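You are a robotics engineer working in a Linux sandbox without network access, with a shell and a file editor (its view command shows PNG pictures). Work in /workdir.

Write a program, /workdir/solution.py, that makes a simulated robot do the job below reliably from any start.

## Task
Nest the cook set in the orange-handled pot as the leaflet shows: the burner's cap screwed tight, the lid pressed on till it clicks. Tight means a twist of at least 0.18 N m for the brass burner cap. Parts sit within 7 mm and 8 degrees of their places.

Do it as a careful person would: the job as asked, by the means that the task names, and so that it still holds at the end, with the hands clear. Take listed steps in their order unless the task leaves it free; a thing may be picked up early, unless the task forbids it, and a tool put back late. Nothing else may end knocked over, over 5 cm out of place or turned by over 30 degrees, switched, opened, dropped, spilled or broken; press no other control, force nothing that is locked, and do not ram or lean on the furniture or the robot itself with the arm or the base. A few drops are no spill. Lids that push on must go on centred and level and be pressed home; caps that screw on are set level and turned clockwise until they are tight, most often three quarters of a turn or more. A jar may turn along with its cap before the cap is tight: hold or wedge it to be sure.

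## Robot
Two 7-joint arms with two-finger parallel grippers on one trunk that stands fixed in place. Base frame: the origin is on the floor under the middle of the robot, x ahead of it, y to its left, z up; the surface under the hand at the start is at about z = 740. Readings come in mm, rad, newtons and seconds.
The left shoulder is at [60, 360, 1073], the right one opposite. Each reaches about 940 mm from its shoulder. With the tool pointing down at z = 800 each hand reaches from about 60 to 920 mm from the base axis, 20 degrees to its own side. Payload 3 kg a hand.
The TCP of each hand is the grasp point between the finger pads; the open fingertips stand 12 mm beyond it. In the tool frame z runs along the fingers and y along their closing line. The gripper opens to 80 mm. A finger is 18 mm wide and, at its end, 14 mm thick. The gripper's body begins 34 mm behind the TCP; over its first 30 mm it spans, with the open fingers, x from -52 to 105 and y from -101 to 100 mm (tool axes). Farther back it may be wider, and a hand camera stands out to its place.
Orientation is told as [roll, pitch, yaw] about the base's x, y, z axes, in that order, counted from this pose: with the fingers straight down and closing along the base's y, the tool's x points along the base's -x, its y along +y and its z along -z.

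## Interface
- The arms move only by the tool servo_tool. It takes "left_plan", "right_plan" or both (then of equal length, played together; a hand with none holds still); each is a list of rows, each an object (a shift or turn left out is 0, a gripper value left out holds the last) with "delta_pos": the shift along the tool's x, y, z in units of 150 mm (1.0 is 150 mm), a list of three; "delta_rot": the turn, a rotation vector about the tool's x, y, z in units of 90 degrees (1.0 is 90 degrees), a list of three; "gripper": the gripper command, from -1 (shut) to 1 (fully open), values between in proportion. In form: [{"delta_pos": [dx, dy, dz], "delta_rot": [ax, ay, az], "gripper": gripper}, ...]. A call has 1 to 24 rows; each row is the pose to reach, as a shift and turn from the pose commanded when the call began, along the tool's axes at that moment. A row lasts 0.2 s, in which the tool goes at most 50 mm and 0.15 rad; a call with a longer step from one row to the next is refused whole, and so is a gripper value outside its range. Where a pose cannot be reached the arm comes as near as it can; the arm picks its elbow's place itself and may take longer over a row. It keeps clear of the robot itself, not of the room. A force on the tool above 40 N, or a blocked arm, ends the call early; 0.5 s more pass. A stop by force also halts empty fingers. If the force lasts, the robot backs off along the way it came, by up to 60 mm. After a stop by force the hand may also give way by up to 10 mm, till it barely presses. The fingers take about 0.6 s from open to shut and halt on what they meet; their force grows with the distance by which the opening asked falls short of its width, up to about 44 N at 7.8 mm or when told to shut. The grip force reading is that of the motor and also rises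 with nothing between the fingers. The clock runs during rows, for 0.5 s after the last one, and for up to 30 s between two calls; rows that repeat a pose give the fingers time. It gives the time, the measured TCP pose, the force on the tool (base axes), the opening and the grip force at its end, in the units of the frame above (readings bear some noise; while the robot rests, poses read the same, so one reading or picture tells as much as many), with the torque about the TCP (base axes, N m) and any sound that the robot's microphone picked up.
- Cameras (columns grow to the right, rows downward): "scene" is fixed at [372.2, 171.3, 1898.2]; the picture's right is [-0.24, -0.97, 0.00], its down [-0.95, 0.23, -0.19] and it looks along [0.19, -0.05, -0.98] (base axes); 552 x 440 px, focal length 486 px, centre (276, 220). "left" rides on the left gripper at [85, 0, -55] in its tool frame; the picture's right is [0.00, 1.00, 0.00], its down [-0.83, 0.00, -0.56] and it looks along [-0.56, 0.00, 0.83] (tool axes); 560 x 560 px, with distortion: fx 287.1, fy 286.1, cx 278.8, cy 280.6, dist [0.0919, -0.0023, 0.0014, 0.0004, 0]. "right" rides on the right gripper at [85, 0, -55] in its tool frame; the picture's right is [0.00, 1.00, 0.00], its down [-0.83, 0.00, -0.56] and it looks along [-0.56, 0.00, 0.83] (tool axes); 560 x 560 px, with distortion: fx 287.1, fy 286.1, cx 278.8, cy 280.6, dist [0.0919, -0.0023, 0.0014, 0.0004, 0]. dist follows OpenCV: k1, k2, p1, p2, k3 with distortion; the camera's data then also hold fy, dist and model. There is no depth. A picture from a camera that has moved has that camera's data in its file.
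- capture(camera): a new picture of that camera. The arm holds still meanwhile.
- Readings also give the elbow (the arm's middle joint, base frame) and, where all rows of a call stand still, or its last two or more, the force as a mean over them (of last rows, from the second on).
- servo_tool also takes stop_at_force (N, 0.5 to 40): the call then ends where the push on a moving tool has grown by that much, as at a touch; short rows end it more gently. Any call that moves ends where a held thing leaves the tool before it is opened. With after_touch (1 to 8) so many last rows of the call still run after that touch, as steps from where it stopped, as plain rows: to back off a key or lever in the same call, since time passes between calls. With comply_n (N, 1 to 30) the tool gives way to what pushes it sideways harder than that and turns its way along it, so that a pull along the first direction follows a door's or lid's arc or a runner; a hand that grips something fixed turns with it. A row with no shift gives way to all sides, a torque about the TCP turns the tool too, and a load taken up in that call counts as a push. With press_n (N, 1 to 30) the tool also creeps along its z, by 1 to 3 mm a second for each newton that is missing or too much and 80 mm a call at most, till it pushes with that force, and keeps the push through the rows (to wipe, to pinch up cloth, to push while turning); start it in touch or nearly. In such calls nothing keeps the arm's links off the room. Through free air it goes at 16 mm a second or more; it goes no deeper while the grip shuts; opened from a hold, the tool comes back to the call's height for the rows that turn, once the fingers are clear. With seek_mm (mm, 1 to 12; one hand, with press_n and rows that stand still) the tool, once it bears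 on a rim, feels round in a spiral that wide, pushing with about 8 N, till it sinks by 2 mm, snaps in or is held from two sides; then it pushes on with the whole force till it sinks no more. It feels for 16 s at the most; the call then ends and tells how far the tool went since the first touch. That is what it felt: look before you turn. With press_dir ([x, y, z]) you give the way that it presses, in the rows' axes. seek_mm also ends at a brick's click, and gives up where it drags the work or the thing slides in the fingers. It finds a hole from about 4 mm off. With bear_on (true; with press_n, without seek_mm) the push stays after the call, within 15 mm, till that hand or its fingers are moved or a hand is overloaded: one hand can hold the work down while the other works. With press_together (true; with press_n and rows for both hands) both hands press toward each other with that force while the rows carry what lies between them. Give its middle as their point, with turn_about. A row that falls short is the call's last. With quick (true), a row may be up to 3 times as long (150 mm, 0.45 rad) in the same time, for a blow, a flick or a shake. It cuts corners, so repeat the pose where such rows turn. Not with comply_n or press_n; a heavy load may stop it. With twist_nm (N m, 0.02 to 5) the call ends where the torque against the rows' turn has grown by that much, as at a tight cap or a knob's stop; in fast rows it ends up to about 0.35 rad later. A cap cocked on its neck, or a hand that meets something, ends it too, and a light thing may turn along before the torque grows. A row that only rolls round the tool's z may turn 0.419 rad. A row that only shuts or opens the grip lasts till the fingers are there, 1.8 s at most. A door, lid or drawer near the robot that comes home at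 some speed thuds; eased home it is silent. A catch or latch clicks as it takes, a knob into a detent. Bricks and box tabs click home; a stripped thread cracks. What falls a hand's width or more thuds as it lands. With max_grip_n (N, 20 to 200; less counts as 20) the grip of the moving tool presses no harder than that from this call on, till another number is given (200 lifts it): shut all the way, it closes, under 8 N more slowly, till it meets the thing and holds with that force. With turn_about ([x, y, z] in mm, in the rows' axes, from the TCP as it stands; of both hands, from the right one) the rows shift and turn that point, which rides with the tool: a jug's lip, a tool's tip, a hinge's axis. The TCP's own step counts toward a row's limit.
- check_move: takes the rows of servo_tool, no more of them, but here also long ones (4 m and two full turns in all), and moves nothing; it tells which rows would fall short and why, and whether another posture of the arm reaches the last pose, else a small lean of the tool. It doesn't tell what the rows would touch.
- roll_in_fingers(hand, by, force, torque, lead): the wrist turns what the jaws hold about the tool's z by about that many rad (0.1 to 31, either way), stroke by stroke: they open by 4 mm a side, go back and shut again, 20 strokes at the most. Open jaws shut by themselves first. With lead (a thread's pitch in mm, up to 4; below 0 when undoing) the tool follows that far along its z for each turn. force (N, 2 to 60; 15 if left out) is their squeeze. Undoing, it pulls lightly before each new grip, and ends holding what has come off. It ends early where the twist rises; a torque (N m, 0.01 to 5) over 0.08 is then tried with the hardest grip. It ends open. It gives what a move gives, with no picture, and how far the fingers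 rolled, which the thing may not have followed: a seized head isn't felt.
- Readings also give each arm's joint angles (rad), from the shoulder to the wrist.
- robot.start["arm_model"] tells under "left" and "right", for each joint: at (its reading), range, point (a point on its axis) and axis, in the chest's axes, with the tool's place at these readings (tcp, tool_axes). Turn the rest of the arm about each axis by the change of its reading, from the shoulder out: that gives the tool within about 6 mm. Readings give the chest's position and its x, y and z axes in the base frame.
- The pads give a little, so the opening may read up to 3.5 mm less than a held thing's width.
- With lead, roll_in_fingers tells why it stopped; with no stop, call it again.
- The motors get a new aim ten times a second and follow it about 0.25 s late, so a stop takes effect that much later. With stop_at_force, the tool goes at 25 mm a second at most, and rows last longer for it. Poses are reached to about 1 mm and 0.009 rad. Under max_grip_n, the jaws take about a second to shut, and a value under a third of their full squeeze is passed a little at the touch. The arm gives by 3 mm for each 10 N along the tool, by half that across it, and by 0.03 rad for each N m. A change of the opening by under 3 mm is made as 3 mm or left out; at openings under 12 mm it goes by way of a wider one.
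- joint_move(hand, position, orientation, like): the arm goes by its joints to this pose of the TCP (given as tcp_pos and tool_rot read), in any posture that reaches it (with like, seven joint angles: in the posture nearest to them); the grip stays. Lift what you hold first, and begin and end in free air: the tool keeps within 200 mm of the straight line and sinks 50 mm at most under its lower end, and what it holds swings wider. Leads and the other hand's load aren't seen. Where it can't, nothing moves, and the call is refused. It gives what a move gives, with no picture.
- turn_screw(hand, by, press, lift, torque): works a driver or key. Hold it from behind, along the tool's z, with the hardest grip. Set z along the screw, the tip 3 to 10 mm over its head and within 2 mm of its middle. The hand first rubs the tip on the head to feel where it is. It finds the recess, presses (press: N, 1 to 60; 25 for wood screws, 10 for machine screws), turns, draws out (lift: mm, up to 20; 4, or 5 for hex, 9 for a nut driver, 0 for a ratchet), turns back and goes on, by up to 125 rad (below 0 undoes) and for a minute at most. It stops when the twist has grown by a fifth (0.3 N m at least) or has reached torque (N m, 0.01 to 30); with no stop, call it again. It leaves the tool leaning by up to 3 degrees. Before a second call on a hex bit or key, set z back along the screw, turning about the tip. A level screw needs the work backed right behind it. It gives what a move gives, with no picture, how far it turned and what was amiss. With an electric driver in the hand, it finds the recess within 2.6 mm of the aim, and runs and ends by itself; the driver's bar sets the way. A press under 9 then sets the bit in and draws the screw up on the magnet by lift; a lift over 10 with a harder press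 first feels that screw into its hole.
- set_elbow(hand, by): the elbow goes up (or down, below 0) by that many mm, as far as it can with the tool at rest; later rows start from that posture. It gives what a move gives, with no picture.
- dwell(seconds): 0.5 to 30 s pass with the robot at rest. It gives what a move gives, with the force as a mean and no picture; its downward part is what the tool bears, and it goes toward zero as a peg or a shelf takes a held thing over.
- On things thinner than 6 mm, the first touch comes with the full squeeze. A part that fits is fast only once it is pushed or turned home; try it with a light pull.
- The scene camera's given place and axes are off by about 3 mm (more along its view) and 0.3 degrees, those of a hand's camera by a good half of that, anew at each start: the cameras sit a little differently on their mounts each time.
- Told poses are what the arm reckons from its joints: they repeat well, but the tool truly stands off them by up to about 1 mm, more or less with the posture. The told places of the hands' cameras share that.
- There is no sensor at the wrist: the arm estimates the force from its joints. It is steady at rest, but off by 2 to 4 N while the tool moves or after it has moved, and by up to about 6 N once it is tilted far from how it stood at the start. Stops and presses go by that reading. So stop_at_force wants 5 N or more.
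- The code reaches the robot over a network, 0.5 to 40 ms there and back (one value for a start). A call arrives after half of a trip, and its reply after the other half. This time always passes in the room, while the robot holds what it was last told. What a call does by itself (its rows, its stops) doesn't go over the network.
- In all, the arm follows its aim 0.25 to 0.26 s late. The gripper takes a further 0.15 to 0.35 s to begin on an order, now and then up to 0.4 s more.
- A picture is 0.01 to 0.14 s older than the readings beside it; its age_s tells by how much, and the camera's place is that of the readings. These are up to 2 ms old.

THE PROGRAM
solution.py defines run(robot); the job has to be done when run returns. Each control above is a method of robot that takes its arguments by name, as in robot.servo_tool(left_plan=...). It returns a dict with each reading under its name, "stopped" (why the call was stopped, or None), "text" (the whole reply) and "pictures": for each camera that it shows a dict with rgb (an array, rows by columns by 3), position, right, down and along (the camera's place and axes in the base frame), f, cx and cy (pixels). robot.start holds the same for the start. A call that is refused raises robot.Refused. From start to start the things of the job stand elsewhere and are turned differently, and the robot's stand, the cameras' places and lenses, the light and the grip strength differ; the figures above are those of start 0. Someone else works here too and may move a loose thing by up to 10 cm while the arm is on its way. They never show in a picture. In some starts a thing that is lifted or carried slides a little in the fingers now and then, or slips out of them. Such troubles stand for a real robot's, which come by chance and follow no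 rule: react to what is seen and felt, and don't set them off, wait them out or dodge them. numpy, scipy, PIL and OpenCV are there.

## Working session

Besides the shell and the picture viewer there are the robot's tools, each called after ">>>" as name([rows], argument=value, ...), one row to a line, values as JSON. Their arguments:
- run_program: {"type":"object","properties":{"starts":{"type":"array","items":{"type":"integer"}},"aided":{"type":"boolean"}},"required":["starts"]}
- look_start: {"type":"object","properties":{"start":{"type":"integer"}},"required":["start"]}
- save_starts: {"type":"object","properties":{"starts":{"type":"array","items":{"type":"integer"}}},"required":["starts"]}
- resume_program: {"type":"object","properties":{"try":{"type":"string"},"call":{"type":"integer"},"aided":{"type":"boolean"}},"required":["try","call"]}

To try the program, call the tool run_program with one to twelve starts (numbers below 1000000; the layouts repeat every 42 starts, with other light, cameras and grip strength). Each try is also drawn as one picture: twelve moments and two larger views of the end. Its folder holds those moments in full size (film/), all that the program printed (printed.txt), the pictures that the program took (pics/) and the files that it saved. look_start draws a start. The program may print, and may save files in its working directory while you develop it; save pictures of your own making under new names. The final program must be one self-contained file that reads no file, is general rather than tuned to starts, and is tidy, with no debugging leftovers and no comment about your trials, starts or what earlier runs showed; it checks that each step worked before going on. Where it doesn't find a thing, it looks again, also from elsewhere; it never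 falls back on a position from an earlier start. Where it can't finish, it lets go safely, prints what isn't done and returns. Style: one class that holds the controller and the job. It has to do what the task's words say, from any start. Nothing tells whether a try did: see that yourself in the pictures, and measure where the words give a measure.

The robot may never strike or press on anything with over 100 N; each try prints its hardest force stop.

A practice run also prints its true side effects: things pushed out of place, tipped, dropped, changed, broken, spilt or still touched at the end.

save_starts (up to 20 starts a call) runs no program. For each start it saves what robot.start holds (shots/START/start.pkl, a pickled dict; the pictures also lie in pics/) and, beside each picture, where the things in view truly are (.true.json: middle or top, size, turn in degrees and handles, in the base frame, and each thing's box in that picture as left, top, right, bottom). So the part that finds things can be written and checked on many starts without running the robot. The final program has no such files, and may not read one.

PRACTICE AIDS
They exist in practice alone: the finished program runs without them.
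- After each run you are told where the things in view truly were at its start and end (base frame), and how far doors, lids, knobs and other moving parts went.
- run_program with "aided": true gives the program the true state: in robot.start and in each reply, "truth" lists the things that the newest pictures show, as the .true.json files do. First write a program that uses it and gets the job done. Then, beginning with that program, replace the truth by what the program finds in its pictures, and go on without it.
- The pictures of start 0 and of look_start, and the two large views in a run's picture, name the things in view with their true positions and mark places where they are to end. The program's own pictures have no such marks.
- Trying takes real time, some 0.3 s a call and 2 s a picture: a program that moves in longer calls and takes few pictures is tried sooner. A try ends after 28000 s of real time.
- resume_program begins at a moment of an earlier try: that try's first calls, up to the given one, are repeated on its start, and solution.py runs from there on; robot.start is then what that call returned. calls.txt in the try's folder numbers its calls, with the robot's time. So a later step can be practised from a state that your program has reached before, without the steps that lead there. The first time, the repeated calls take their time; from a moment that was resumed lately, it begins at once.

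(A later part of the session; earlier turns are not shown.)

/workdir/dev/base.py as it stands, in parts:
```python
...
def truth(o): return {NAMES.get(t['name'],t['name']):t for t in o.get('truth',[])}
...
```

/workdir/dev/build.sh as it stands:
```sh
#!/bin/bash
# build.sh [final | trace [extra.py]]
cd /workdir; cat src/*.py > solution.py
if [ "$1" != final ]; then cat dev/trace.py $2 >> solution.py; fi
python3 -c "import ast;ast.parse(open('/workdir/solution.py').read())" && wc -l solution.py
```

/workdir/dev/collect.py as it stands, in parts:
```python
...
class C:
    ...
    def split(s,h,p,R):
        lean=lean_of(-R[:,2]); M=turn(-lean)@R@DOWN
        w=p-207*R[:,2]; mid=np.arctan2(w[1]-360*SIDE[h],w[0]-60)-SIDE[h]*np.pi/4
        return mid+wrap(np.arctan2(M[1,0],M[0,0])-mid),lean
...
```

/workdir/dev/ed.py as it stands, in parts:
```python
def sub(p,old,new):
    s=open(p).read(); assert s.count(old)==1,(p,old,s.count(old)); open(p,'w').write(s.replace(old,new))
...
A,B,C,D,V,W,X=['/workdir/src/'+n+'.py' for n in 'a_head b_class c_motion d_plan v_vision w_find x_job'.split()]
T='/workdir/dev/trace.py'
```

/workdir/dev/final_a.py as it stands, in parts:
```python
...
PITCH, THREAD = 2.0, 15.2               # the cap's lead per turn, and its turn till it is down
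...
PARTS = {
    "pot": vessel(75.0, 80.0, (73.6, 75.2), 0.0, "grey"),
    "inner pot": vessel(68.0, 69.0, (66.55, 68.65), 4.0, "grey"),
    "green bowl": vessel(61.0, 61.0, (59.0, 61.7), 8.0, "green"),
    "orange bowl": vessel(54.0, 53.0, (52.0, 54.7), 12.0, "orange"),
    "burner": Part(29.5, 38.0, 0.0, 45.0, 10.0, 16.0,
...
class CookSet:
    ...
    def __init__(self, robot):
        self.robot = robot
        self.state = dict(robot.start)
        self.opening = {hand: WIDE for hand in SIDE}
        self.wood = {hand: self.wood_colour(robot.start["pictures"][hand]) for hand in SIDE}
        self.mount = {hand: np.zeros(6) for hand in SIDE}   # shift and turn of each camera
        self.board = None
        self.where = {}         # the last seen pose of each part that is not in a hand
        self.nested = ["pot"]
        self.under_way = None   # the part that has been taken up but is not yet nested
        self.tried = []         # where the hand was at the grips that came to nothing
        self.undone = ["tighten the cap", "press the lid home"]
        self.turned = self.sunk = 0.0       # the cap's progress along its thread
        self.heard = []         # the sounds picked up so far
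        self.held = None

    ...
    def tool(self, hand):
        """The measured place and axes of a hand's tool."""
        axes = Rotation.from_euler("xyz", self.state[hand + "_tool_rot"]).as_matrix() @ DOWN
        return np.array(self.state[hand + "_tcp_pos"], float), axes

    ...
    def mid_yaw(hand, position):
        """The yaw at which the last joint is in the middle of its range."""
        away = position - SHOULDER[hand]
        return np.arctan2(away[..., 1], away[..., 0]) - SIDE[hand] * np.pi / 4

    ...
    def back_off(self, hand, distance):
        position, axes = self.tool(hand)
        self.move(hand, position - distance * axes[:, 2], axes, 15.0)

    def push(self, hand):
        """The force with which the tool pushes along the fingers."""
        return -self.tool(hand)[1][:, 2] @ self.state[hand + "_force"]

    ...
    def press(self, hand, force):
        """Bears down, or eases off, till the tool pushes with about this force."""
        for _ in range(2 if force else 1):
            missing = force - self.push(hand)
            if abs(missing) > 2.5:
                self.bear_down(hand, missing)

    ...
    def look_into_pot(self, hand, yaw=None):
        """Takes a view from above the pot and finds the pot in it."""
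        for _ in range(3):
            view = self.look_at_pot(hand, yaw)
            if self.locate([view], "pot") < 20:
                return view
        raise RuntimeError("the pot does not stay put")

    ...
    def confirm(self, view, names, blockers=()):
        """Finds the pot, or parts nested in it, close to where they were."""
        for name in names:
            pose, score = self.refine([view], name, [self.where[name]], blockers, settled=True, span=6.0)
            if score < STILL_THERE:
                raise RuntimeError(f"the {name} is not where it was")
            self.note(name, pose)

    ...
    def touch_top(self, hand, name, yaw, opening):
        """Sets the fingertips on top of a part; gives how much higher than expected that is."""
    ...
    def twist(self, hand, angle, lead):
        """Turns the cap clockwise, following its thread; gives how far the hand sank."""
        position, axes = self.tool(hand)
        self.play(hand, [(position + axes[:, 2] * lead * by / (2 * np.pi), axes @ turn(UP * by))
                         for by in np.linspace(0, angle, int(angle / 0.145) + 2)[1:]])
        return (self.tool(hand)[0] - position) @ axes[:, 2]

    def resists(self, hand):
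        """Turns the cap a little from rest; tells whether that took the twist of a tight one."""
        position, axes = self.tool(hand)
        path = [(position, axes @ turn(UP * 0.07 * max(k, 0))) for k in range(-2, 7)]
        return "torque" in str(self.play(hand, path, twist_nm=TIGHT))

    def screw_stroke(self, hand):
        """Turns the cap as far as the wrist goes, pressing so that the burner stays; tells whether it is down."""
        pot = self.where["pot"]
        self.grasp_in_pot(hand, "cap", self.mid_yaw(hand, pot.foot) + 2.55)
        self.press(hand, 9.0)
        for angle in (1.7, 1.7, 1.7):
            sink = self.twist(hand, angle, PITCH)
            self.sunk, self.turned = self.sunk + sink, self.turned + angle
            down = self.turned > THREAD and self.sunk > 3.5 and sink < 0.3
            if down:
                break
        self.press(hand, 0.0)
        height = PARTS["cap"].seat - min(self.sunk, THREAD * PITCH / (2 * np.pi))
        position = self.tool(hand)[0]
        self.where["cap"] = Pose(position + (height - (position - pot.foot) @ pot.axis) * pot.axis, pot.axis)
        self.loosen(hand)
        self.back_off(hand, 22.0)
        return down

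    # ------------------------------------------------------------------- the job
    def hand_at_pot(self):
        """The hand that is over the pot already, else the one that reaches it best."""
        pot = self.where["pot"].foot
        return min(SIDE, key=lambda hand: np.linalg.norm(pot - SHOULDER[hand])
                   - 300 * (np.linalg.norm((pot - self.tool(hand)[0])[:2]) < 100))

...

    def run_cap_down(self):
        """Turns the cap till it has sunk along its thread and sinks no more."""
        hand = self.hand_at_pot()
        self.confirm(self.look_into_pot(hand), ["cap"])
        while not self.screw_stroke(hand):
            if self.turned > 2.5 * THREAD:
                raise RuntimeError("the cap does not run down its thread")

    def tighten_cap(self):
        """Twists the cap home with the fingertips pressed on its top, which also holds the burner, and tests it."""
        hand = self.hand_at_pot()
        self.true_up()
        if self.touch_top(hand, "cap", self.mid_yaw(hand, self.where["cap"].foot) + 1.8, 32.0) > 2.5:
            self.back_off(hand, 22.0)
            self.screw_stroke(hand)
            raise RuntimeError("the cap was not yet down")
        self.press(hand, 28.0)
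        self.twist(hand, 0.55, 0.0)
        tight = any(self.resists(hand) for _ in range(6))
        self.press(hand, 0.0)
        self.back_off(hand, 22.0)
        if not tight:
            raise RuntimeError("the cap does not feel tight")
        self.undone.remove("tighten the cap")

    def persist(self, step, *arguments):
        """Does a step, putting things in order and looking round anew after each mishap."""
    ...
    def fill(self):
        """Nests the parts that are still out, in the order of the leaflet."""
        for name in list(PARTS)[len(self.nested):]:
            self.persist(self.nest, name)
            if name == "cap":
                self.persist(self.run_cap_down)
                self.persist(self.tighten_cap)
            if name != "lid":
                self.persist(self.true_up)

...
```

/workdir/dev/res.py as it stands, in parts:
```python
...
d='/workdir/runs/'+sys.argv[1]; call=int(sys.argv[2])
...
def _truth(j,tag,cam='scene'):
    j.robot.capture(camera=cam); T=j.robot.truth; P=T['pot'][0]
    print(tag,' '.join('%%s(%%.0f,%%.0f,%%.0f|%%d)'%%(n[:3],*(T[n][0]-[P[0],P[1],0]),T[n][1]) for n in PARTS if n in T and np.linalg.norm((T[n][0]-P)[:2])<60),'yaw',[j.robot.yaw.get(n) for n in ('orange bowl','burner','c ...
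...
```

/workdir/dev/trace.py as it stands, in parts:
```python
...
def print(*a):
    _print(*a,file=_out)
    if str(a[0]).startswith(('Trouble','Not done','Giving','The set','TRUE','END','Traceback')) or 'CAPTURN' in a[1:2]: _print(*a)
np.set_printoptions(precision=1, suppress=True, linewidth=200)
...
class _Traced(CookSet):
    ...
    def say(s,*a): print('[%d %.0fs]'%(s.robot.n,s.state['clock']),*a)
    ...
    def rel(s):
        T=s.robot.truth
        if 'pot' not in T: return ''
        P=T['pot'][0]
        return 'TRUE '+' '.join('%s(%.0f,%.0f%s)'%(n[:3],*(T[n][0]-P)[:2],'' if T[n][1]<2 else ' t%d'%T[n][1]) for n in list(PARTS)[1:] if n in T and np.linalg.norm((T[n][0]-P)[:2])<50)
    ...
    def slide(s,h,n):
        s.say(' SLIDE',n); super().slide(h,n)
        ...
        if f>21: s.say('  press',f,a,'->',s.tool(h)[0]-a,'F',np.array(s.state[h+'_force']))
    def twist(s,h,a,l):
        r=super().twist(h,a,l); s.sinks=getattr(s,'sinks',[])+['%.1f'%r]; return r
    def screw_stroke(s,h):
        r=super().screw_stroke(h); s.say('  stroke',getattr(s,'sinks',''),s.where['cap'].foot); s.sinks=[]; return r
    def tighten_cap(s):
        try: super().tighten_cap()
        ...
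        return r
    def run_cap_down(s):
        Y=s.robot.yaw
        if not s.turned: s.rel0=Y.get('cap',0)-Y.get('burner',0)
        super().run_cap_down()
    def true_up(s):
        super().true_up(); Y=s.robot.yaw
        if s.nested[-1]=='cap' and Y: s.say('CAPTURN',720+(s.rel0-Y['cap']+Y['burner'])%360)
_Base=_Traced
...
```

```bash
cd /workdir && python3 - <<'E'
import glob,re,numpy as np
for f in sorted(glob.glob('runs/03[69]_start*/trace.txt')+glob.glob('runs/042_start*/trace.txt')):
    L=open(f).read().split('\n')
    z=None
    for i,l in enumerate(L):
        if '  stroke' in l: z=float(re.findall(r'[-\d.]+',l.split(']')[-2])[-1])
        if '  tighten' in l:
            t=[x for x in L[i-4:i] if 'touch at' in x]
            tz=float(re.findall(r'[-\d.]+',t[-1].split('touch at')[1])[-1]) if t else np.nan
            cap=[x for x in L[i:i+4] if 'CAPTURN' in x]
            print(f[5:17],'wherez %.1f touch %.1f abs foot %.1f'%(z,tz-10,z+tz-10), l.split('tighten')[1], cap and cap[0].split()[-1])
E
cat dev/res.py
```

```text
036_start100 wherez 800.2 touch 0.4 abs foot 800.6  ['-0.0', 'True@24N'] []
036_start101 wherez 800.2 touch 1.0 abs foot 801.2  ['0.1', 'True@24N'] 888.0
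036_start102 wherez 800.6 touch -0.4 abs foot 800.2  ['0.1', 'True@26N'] []
036_start103 wherez 800.2 touch 0.4 abs foot 800.6  ['0.1', 'True@27N'] []
036_start104 wherez 800.9 touch -0.4 abs foot 800.5  ['0.1', 'True@26N'] []
036_start105 wherez 800.2 touch 0.2 abs foot 800.4  ['0.1', 'True@27N'] []
036_start106 wherez 800.2 touch 0.1 abs foot 800.3  ['0.1', 'True@25N'] 891.0
036_start107 wherez 800.5 touch -0.1 abs foot 800.4  ['0.5', 'False@23N', 'True@24N'] 890.0
036_start96/ wherez 801.5 touch -1.0 abs foot 800.5  ['-0.0', 'True@24N'] 888.0
036_start97/ wherez 800.5 touch -0.2 abs foot 800.3  ['0.2', 'True@27N'] []
036_start98/ wherez 800.2 touch 0.1 abs foot 800.3  ['0.1', 'True@25N'] []
039_start108 wherez 800.2 touch 0.6 abs foot 800.8  ['0.1', 'False@25N', 'False@26N', 'True@26N'] []
039_start109 wherez 800.2 touch 0.1 abs foot 800.3  ['0.1', 'True@24N'] []
039_start110 wherez 800.2 touch -0.1 abs foot 800.1  ['-0.0', 'True@24N'] 889.0
039_start111 wherez 800.2 touch 0.3 abs foot 800.5  ['0.3', 'True@26N'] []
039_start112 wherez 800.2 touch 0.2 abs foot 800.4  ['0.3', 'True@24N'] 889.0
039_start113 wherez 800.2 touch 0.7 abs foot 800.9  ['-0.0', 'True@22N'] []
039_start114 wherez 801.5 touch -0.8 abs foot 800.7  ['0.0', 'True@27N'] []
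039_start115 wherez 800.2 touch 0.3 abs foot 800.5  ['0.0', 'True@25N'] []
039_start116 wherez 800.2 touch 0.4 abs foot 800.6  ['-0.4', 'True@27N'] 890.0
039_start117 wherez 800.2 touch 0.9 abs foot 801.1  ['0.1', 'True@26N'] 888.0
039_start118 wherez 800.2 touch 0.1 abs foot 800.3  ['0.1', 'True@27N'] 889.0
039_start119 wherez 800.2 touch 0.4 abs foot 800.6  ['-0.1', 'True@25N'] []
042_start133 wherez 801.3 touch -0.6 abs foot 800.7  ['-0.1', 'True@26N'] 889.0
042_start138 wherez 800.2 touch -0.7 abs foot 799.5  ['0.2', 'True@25N'] []
"""res.py RUN CALL body.py : build solution.py for resuming at a capture call with the logged state."""
import sys, json, subprocess
sys.path.insert(0,'/workdir/dev')
import off
d='/workdir/runs/'+sys.argv[1]; call=int(sys.argv[2])
log=[x for x in json.load(open(d+'/log.json')) if x]; e=[x for x in log if x['call']<=call][-1]
wood=e.get('wood') or {h:w.tolist() for h,w in off.blank(d).wood.items()}
mount={h:([x['mount'] for x in log if x['hand']==h and x['call']<=call+200] or [[0]*6])[-1] for h in ('left','right')}
if 'mounts' in e: mount=e['mounts']
st=dict(e=e,wood=wood,mount=mount,call=call)
src='''
_ST=%r
def run(robot):
    r=_Robot(robot); r.n=_ST['call']; e=_ST['e']
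    keep=CookSet.wood_colour; CookSet.wood_colour=lambda s,p: np.zeros(2)
    r.start=dict(robot.start,pictures={'left':None,'right':None})
    j=_Traced(r); CookSet.wood_colour=keep
    j.wood={h:np.array(w) for h,w in _ST['wood'].items()}; j.mount={h:np.array(w,float) for h,w in _ST['mount'].items()}
    j.where={n:Pose(np.array(a),np.array(b)) for n,(a,b) in e['where'].items()}; j.nested=list(e['nested'])
    j.board=e['board'] and tuple(np.array(x) for x in e['board'])
    r.truth={n:(np.array(c),t) for n,(c,t) in e['truth'].items()}
    if 'left_tcp_pos' not in j.state: j.state.update(robot.dwell(seconds=0.5))
    for h in SIDE: j.opening[h]=min(WIDE,j.state[h+'_finger_gap'])
    if e['held']: j.held=Load(e['hand'],e['held'][0],Pose(np.array(e['held'][1]),np.array(e['held'][2])),e['gap']); j.under_way=e['held'][0]; j.opening[e['hand']]=0.0
    try: _body(j)
    except Exception: print(_tb.format_exc()[-1500:])
    _json.dump(j.log,open('log.json','w')); _summary(j)
def _truth(j,tag,cam='scene'):
    j.robot.capture(camera=cam); T=j.robot.truth; P=T['pot'][0]
    print(tag,' '.join('%%s(%%.0f,%%.0f,%%.0f|%%d)'%%(n[:3],*(T[n][0]-[P[0],P[1],0]),T[n][1]) for n in PARTS if n in T and np.linalg.norm((T[n][0]-P)[:2])<60),'yaw',[j.robot.yaw.get(n) for n in ('orange bowl','burner','cap')])
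'''%st
open('/workdir/dev/_extra.py','w').write(src+open(sys.argv[3]).read())
subprocess.run(['/workdir/dev/build.sh','trace','dev/_extra.py'])
```

```bash
cd /workdir && cat > dev/body_resist.py <<'E'
def _body(j):
    hand=j.hand_at_pot()
    j.confirm(j.look_into_pot(hand),['cap'])
    Y=j.robot.yaw; rel=lambda:(Y.get('cap',0)-Y.get('burner',0))
    last=rel(); tot=0
    for k in range(8):
        h=j.touch_top(hand,'cap',j.mid_yaw(hand,j.where['cap'].foot)+1.8,32.0)
        j.press(hand,28.0); j.twist(hand,0.55,0.0)
        r=[int(j.resists(hand)) for _ in range(6)]
        f=j.push(hand)
        j.press(hand,0); j.back_off(hand,22)
        j.confirm(j.look_into_pot(hand),['cap']); j.robot.capture(camera='scene')
        tot+=(last-rel()+20)%360-20; last=rel()
        print('TRUE',k,'foot before %.1f'%(h+j.where['cap'].foot[2]),r,'%.0fN'%f,'turn',tot,'z',j.robot.truth['cap'][0][2],Y['cap'],Y['burner'])
E
grep -n "SEAT cap" -A1 runs/042_start13[348]/trace.txt | cut -c1-120; python3 dev/res.py 042_start134 192 dev/body_resist.py
```

```text
runs/042_start133/trace.txt:49:[147 264s] SEAT cap True sc 0.82 err [-0.1 -0.1 -0.5] T0
runs/042_start133/trace.txt-50-[149 265s]  nest cap(1.4,1.2|0.80) TRUE inn(-3,-0) gre(-1,-0) ora(-1,2) bur(1,-0) cap(1,-
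--
runs/042_start134/trace.txt:57:[190 338s] SEAT cap True sc 0.87 err [ 0.9 -0.3 -0.5] T0
runs/042_start134/trace.txt-58-[192 339s]  nest cap(0.4,-1.3|0.87) TRUE inn(-1,-0) gre(-1,2) ora(-0,1) bur(-0,-1) cap(-0
--
runs/042_start138/trace.txt:90:[283 542s] SEAT cap True sc 0.78 err [ 0.4  0.3 -0.5] T0
runs/042_start138/trace.txt-91-[285 544s]  nest cap(1.0,-0.3|0.79) TRUE inn(-3,-1) gre(-3,-1) ora(0,-0) bur(0,-1) cap(0,
1560 solution.py
```

>>> resume_program(try="042_start134", call=192, aided=true)

```text
start 134: the program ran to its end; ended at 618 s after 146 calls; force stops 0; side effects: none; picture: runs/043_start134/film.png
truly, at the start (base frame, mm): orange-handled pot middle [528.0, -10.0, 795.0], turned 2.0 degrees; bright inner pot middle [612.0, 172.0, 790.0], turned -90.0 degrees; green camp bowl middle [505.0, -212.0, 783.0], turned -126.0 degrees; orange camp bowl middle [815.0, 339.0, 782.0], turned -172.0 degrees; brass spirit burner middle [745.0, -35.0, 774.0], turned -25.0 degrees; black simmer ring middle [781.0, 168.0, 761.0], turned -112.0 degrees; red windshield middle [534.0, 402.0, 775.0], turned -66.0 degrees; brass burner cap middle [657.0, -89.0, 761.0], turned -166.0 degrees; cook set lid middle [659.0, -404.0, 769.0], turned -4.0 degrees; cook set board middle [668.0, -18.0, 747.0], turned -90.0 degrees
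truly, at the end (base frame, mm): orange-handled pot middle [557.0, -6.0, 795.0], turned -2.0 degrees; bright inner pot middle [556.0, -3.0, 793.0], turned -112.0 degrees; green camp bowl middle [556.0, -1.0, 793.0], turned -134.0 degrees; orange camp bowl middle [556.0, 1.0, 793.0], turned 141.0 degrees; brass spirit burner middle [555.0, 1.0, 790.0], turned -141.0 degrees; black simmer ring middle [781.0, 168.0, 761.0], turned -112.0 degrees; red windshield middle [533.0, 403.0, 775.0], turned -65.0 degrees; brass burner cap middle [555.0, 1.0, 807.0], turned -116.0 degrees; cook set lid middle [659.0, -404.0, 769.0], turned -4.0 degrees; cook set board middle [668.0, -18.0, 747.0], turned -90.0 degrees; cook set leaflet middle [939.0, -55.0, 873.0], turned -88.0 degrees
TRUE 0 foot before 805.6 [0, 1, 0, 1, 0, 1] -2N turn 98.0 z 811.0 73.0 -23.0
TRUE 1 foot before 805.0 [0, 0, 1, 0, 0, 1] -0N turn 236.0 z 810.0 -73.0 -31.0
TRUE 2 foot before 804.5 [0, 0, 0, 0, 0, 0] 23N turn 407.0 z 809.0 111.0 -36.0
TRUE 3 foot before 803.4 [0, 0, 0, 0, 0, 1] 2N turn 578.0 z 808.0 -65.0 -41.0
TRUE 4 foot before 802.6 [0, 1, 0, 0, 0, 1] 1N turn 703.0 z 808.0 144.0 -67.0
TRUE 5 foot before 802.1 [1, 0, 0, 1, 0, 0] -1N turn 797.0 z 807.0 38.0 -79.0
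TRUE 6 foot before 801.8 [1, 0, 0, 0, 1, 0] -1N turn 873.0 z 807.0 -58.0 -99.0
TRUE 7 foot before 801.1 [1, 0, 1, 0, 0, 0] -1N turn 889.0 z 807.0 -116.0 -141.0
TRUE inn(-1,-0) gre(-1,2) ora(-1,4) bur(-2,4) cap(-2,4)
END calls 338 pics 9 clock 618 cpu 4 q3 0.5
```

```bash
cd /workdir && cp -r src dev/src_ctx7a && cat dev/ed.py && python3 - <<'E'
import sys; sys.path.insert(0,'dev')
from ed import *
sub(B,'''        self.turned = self.sunk = 0.0       # the cap's progress along its thread
''','''        self.turned = 0.0       # how far the cap has been turned
''')
sub(X,'''        """Turns the cap clockwise, following its thread; gives how far the hand sank."""''','''        """Turns the cap clockwise, following its thread."""''')
sub(X,'''                         for by in np.linspace(0, angle, int(angle / 0.145) + 2)[1:]])
        return (self.tool(hand)[0] - position) @ axes[:, 2]
''','''                         for by in np.linspace(0, angle, int(angle / 0.145) + 2)[1:]])
        self.turned += angle
''')
sub(X,'''pressing so that the burner stays; tells whether it is down."""''','''pressing so that the burner stays."""''')
sub(X,'''        for angle in (1.7, 1.7, 1.7):
            sink = self.twist(hand, angle, PITCH)
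            self.sunk, self.turned = self.sunk + sink, self.turned + angle
            down = self.turned > THREAD and self.sunk > 3.5 and sink < 0.3
            if down:
                break
        self.press(hand, 0.0)
        height = PARTS["cap"].seat - min(self.sunk, THREAD * PITCH / (2 * np.pi))
''','''        for _ in range(3):
            self.twist(hand, 1.7, PITCH)
        self.press(hand, 0.0)
        height = PARTS["cap"].seat - min(self.turned, THREAD) * PITCH / (2 * np.pi)
''')
sub(X,'''        self.back_off(hand, 22.0)
        return down
''','''        self.back_off(hand, 22.0)
''')
s=open(X).read()
a=s.index('    def run_cap_down(self):'); b=s.index('        self.press(hand, 28.0)')
s=s[:a]+'''    def run_cap_down(self, hand):
        """Turns the cap till its top is felt to be low enough and to sink no more; the fingertips stay on it."""
        self.true_up()
        while self.turned < THREAD:
            self.screw_stroke(hand)
        before = np.inf
        for _ in range(5):
            self.true_up()
            height = self.touch_top(hand, "cap", self.mid_yaw(hand, self.where["pot"].foot) + 1.8, 32.0)
            if height < 2.5 and before - height < 0.8:
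                return
            before = height
            self.back_off(hand, 22.0)
            self.screw_stroke(hand)
        raise RuntimeError("the cap does not run down its thread")

    def tighten_cap(self):
        """Twists the cap home with the fingertips pressed on its top, which also holds the burner, and tests it."""
        hand = self.hand_at_pot()
        self.run_cap_down(hand)
'''+s[b:]
s=s.replace('self.twist(hand, 0.55, 0.0)','self.twist(hand, 0.8, 0.0)').replace('                self.persist(self.run_cap_down)\n','')
open(X,'w').write(s)
s=open('dev/trace.py').read()
s=s.replace('''    def twist(s,h,a,l):
        r=super().twist(h,a,l); s.sinks=getattr(s,'sinks',[])+['%.1f'%r]; return r
''','''    def twist(s,h,a,l):
        z=s.tool(h)[0][2]; super().twist(h,a,l); s.sinks=getattr(s,'sinks',[])+['%.1f'%(z-s.tool(h)[0][2])]
    def touch_top(s,*a):
        r=super().touch_top(*a); s.say('  TOP %.2f'%r); return r
''').replace('def run_cap_down(s):','def run_cap_down(s,h):').replace('super().run_cap_down()','super().run_cap_down(h)')
s=s.replace("if s.nested[-1]=='cap' and Y: s.say(","if s.nested[-1]=='cap' and Y and s.turned: s.say(")
open('dev/trace.py','w').write(s)
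E
cat > dev/body_cap.py <<'E'
def _body(j):
    hand=j.hand_at_pot()
    j.confirm(j.look_into_pot(hand),['cap'])
    _truth(j,'TRUE before')
    off=j.off_axis; j.off_axis=lambda n: off(n)+(np.array([3.5,-2.5,0]) if n=='cap' else 0)
    j.slide(hand,'cap'); j.off_axis=off
    j.confirm(j.look_into_pot(hand),['cap'])
    _truth(j,'TRUE shoved')
    j.persist(j.tighten_cap); j.true_up()
    _truth(j,'TRUE after')
E
python3 dev/res.py 042_start134 192 dev/body_cap.py
```

```text
def sub(p,old,new):
    s=open(p).read(); assert s.count(old)==1,(p,old,s.count(old)); open(p,'w').write(s.replace(old,new))
def between(p,a,b,new):
    s=open(p).read(); i=s.index(a); k=s.index(b,i) if b else len(s); open(p,'w').write(s[:i]+new+s[k:])
A,B,C,D,V,W,X=['/workdir/src/'+n+'.py' for n in 'a_head b_class c_motion d_plan v_vision w_find x_job'.split()]
T='/workdir/dev/trace.py'
1556 solution.py
```

>>> resume_program(try="042_start134", call=192, aided=true)

```text
start 134: the program ran to its end; ended at 579 s after 136 calls; force stops 0; side effects: none; picture: runs/044_start134/film.png
truly, at the start (base frame, mm): orange-handled pot middle [528.0, -10.0, 795.0], turned 2.0 degrees; bright inner pot middle [612.0, 172.0, 790.0], turned -90.0 degrees; green camp bowl middle [505.0, -212.0, 783.0], turned -126.0 degrees; orange camp bowl middle [815.0, 339.0, 782.0], turned -172.0 degrees; brass spirit burner middle [745.0, -35.0, 774.0], turned -25.0 degrees; black simmer ring middle [781.0, 168.0, 761.0], turned -112.0 degrees; red windshield middle [534.0, 402.0, 775.0], turned -66.0 degrees; brass burner cap middle [657.0, -89.0, 761.0], turned -166.0 degrees; cook set lid middle [659.0, -404.0, 769.0], turned -4.0 degrees; cook set board middle [668.0, -18.0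, 747.0], turned -90.0 degrees
truly, at the end (base frame, mm): orange-handled pot middle [557.0, -6.0, 795.0], turned -2.0 degrees; bright inner pot middle [556.0, -2.0, 793.0], turned -111.0 degrees; green camp bowl middle [556.0, 0.0, 793.0], turned -132.0 degrees; orange camp bowl middle [557.0, -1.0, 793.0], turned 145.0 degrees; brass spirit burner middle [557.0, -2.0, 790.0], turned 17.0 degrees; black simmer ring middle [781.0, 168.0, 761.0], turned -112.0 degrees; red windshield middle [533.0, 403.0, 775.0], turned -65.0 degrees; brass burner cap middle [557.0, -2.0, 807.0], turned 40.0 degrees; cook set lid middle [659.0, -404.0, 769.0], turned -4.0 degrees; cook set board middle [668.0, -18.0, 747.0], turned -90.0 degrees; cook set leaflet middle [939.0, -55.0, 873.0], turned -88.0 degrees
TRUE before pot(0,0,795|0) inn(-1,-0,793|0) gre(-1,2,793|0) ora(-0,1,793|0) bur(-0,-1,790|0) cap(-0,-1,812|0) yaw [156.0, -15.0, 179.0]
TRUE shoved pot(0,0,795|0) inn(-1,-0,793|0) gre(-1,2,793|0) ora(-0,2,793|0) bur(-3,3,790|0) cap(-3,3,812|0) yaw [156.0, -15.0, 179.0]
[267 474s] CAPTURN 856.0
[315 557s] CAPTURN 877.0
[327 578s] CAPTURN 891.0
TRUE after pot(0,0,795|0) inn(-1,1,793|0) gre(-1,3,793|0) ora(-0,2,793|0) bur(-0,1,790|0) cap(-0,1,807|0) yaw [145.0, 17.0, 40.0]
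TRUE inn(-1,1) gre(-1,3) ora(-0,2) bur(-0,1) cap(-0,1)
END calls 328 pics 11 clock 578 cpu 7 q3 0.7
```

```bash
cd /workdir && cut -c1-200 runs/044_start134/trace.txt
```

```text
[194 340s]  nest cap(0.4,-1.4|0.86) TRUE inn(-1,-0) gre(-1,2) ora(-0,1) bur(-0,-1) cap(-0,-1)
TRUE before pot(0,0,795|0) inn(-1,-0,793|0) gre(-1,2,793|0) ora(-0,1,793|0) bur(-0,-1,790|0) cap(-0,-1,812|0) yaw [156.0, -15.0, 179.0]
[195 340s]  SLIDE cap
[206 355s]  nest cap(-3.1,2.6|0.88) TRUE inn(-1,-0) gre(-1,2) ora(-0,2) bur(-3,3) cap(-3,3)
TRUE shoved pot(0,0,795|0) inn(-1,-0,793|0) gre(-1,2,793|0) ora(-0,2,793|0) bur(-3,3,790|0) cap(-3,3,812|0) yaw [156.0, -15.0, 179.0]
[209 356s]  nest inn(-1.3,0.6|0.92) gre(-1.6,1.7|0.93) ora(-0.4,1.3|0.92) cap(-3.2,2.6|0.89) TRUE inn(-1,-0) gre(-1,2) ora(-0,2) bur(-3,3) cap(-3,3)
[209 356s]  SLIDE cap
[220 372s]  nest inn(-1.6,0.3|0.94) gre(-1.7,1.5|0.91) ora(-0.4,1.2|0.90) cap(0.9,0.2|0.89) TRUE inn(-1,-0) gre(-1,2) ora(-0,2) bur(1,1) cap(1,1)
[231 395s]   stroke ['0.4', '0.4', '0.4'] [558.9  -3.  803.4]
[243 425s]   stroke ['0.3', '0.4', '0.4'] [559.8  -3.3 801.8]
[255 455s]   stroke ['0.1', '0.7', '-0.2'] [560.4  -2.7 800.2]
[258 457s]  nest inn(-0.2,-0.5|0.95) gre(-0.2,1.0|0.96) ora(2.2,1.2|0.96) cap(3.6,-1.8|0.81) TRUE inn(-0,1) gre(-0,2) ora(2,2) bur(4,-1) cap(4,-1)
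[258 457s]  NUDGE orange bowl
[267 474s]  nest inn(-1.0,0.9|0.92) gre(-0.7,2.0|0.90) ora(-0.2,1.9|0.91) cap(1.7,-1.2|0.84) TRUE inn(-0,1) gre(-0,2) ora(-0,2) bur(2,-1) cap(2,-1)
[267 474s] CAPTURN 856.0
[270 482s]   touch at [ 1.  -0.1 10.8]
[270 482s]   TOP 0.84
[281 503s]   stroke ['-0.2', '0.0', '0.0'] [560.   -3.3 800.2]
[284 506s]  nest inn(-0.2,-0.4|0.96) gre(-0.1,1.3|0.96) ora(0.4,1.5|0.96) cap(3.1,-1.2|0.82) TRUE inn(-0,1) gre(-0,2) ora(-0,3) bur(3,-1) cap(3,-1)
[284 506s]  SLIDE cap
[296 527s]  nest inn(-1.2,0.8|0.92) gre(-0.7,2.1|0.92) ora(-0.2,2.5|0.89) cap(-0.3,0.8|0.87) TRUE inn(-0,1) gre(-0,2) ora(-0,3) bur(-0,1) cap(-0,1)
[296 527s]  NUDGE orange bowl
[304 541s]  nest inn(-1.9,-0.1|0.95) gre(-1.6,1.8|0.94) ora(-0.7,0.2|0.95) cap(-1.3,-2.2|0.87) TRUE inn(-0,1) gre(-0,2) ora(1,1) bur(-0,-1) cap(-0,-1)
[304 541s]  SLIDE cap
[315 557s]  locate pot [557.2  -2.7 755. ] t0.0 off 1.6 sc 0.89 err [ 0.  -0.2  0. ] T0
[315 557s]  nest inn(-0.1,1.1|0.91) gre(-0.1,2.2|0.91) ora(0.8,0.7|0.89) cap(1.5,1.4|0.84) TRUE inn(-0,1) gre(-0,2) ora(1,1) bur(1,1) cap(1,1)
[315 557s] CAPTURN 877.0
[318 566s]   touch at [ 0.2  0.8 10.8]
[318 566s]   TOP 0.84
[320 570s]   press 28.0 [558.8  -0.5 826. ] -> [-0.7 -0.2 -0.8] F [ 0.9  1.4 24.9]
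[324 576s]   tighten ['0.1', 'True@26N']
[327 578s]  nest inn(-1.3,0.9|0.91) gre(-0.9,2.4|0.91) ora(-0.7,1.2|0.89) cap(-0.4,1.2|0.88) TRUE inn(-1,1) gre(-1,3) ora(-0,2) bur(-0,1) cap(-0,1)
[327 578s] CAPTURN 891.0
TRUE after pot(0,0,795|0) inn(-1,1,793|0) gre(-1,3,793|0) ora(-0,2,793|0) bur(-0,1,790|0) cap(-0,1,807|0) yaw [145.0, 17.0, 40.0]
TRUE inn(-1,1) gre(-1,3) ora(-0,2) bur(-0,1) cap(-0,1)
END calls 328 pics 11 clock 578 cpu 7 q3 0.7
```

```bash
cd /workdir && cp -r src dev/src_ctx7b && sed -i "s/ or 'CAPTURN' in a\[1:2\]: _print/: _print/" dev/trace.py && dev/build.sh trace
```

```text
1526 solution.py
```

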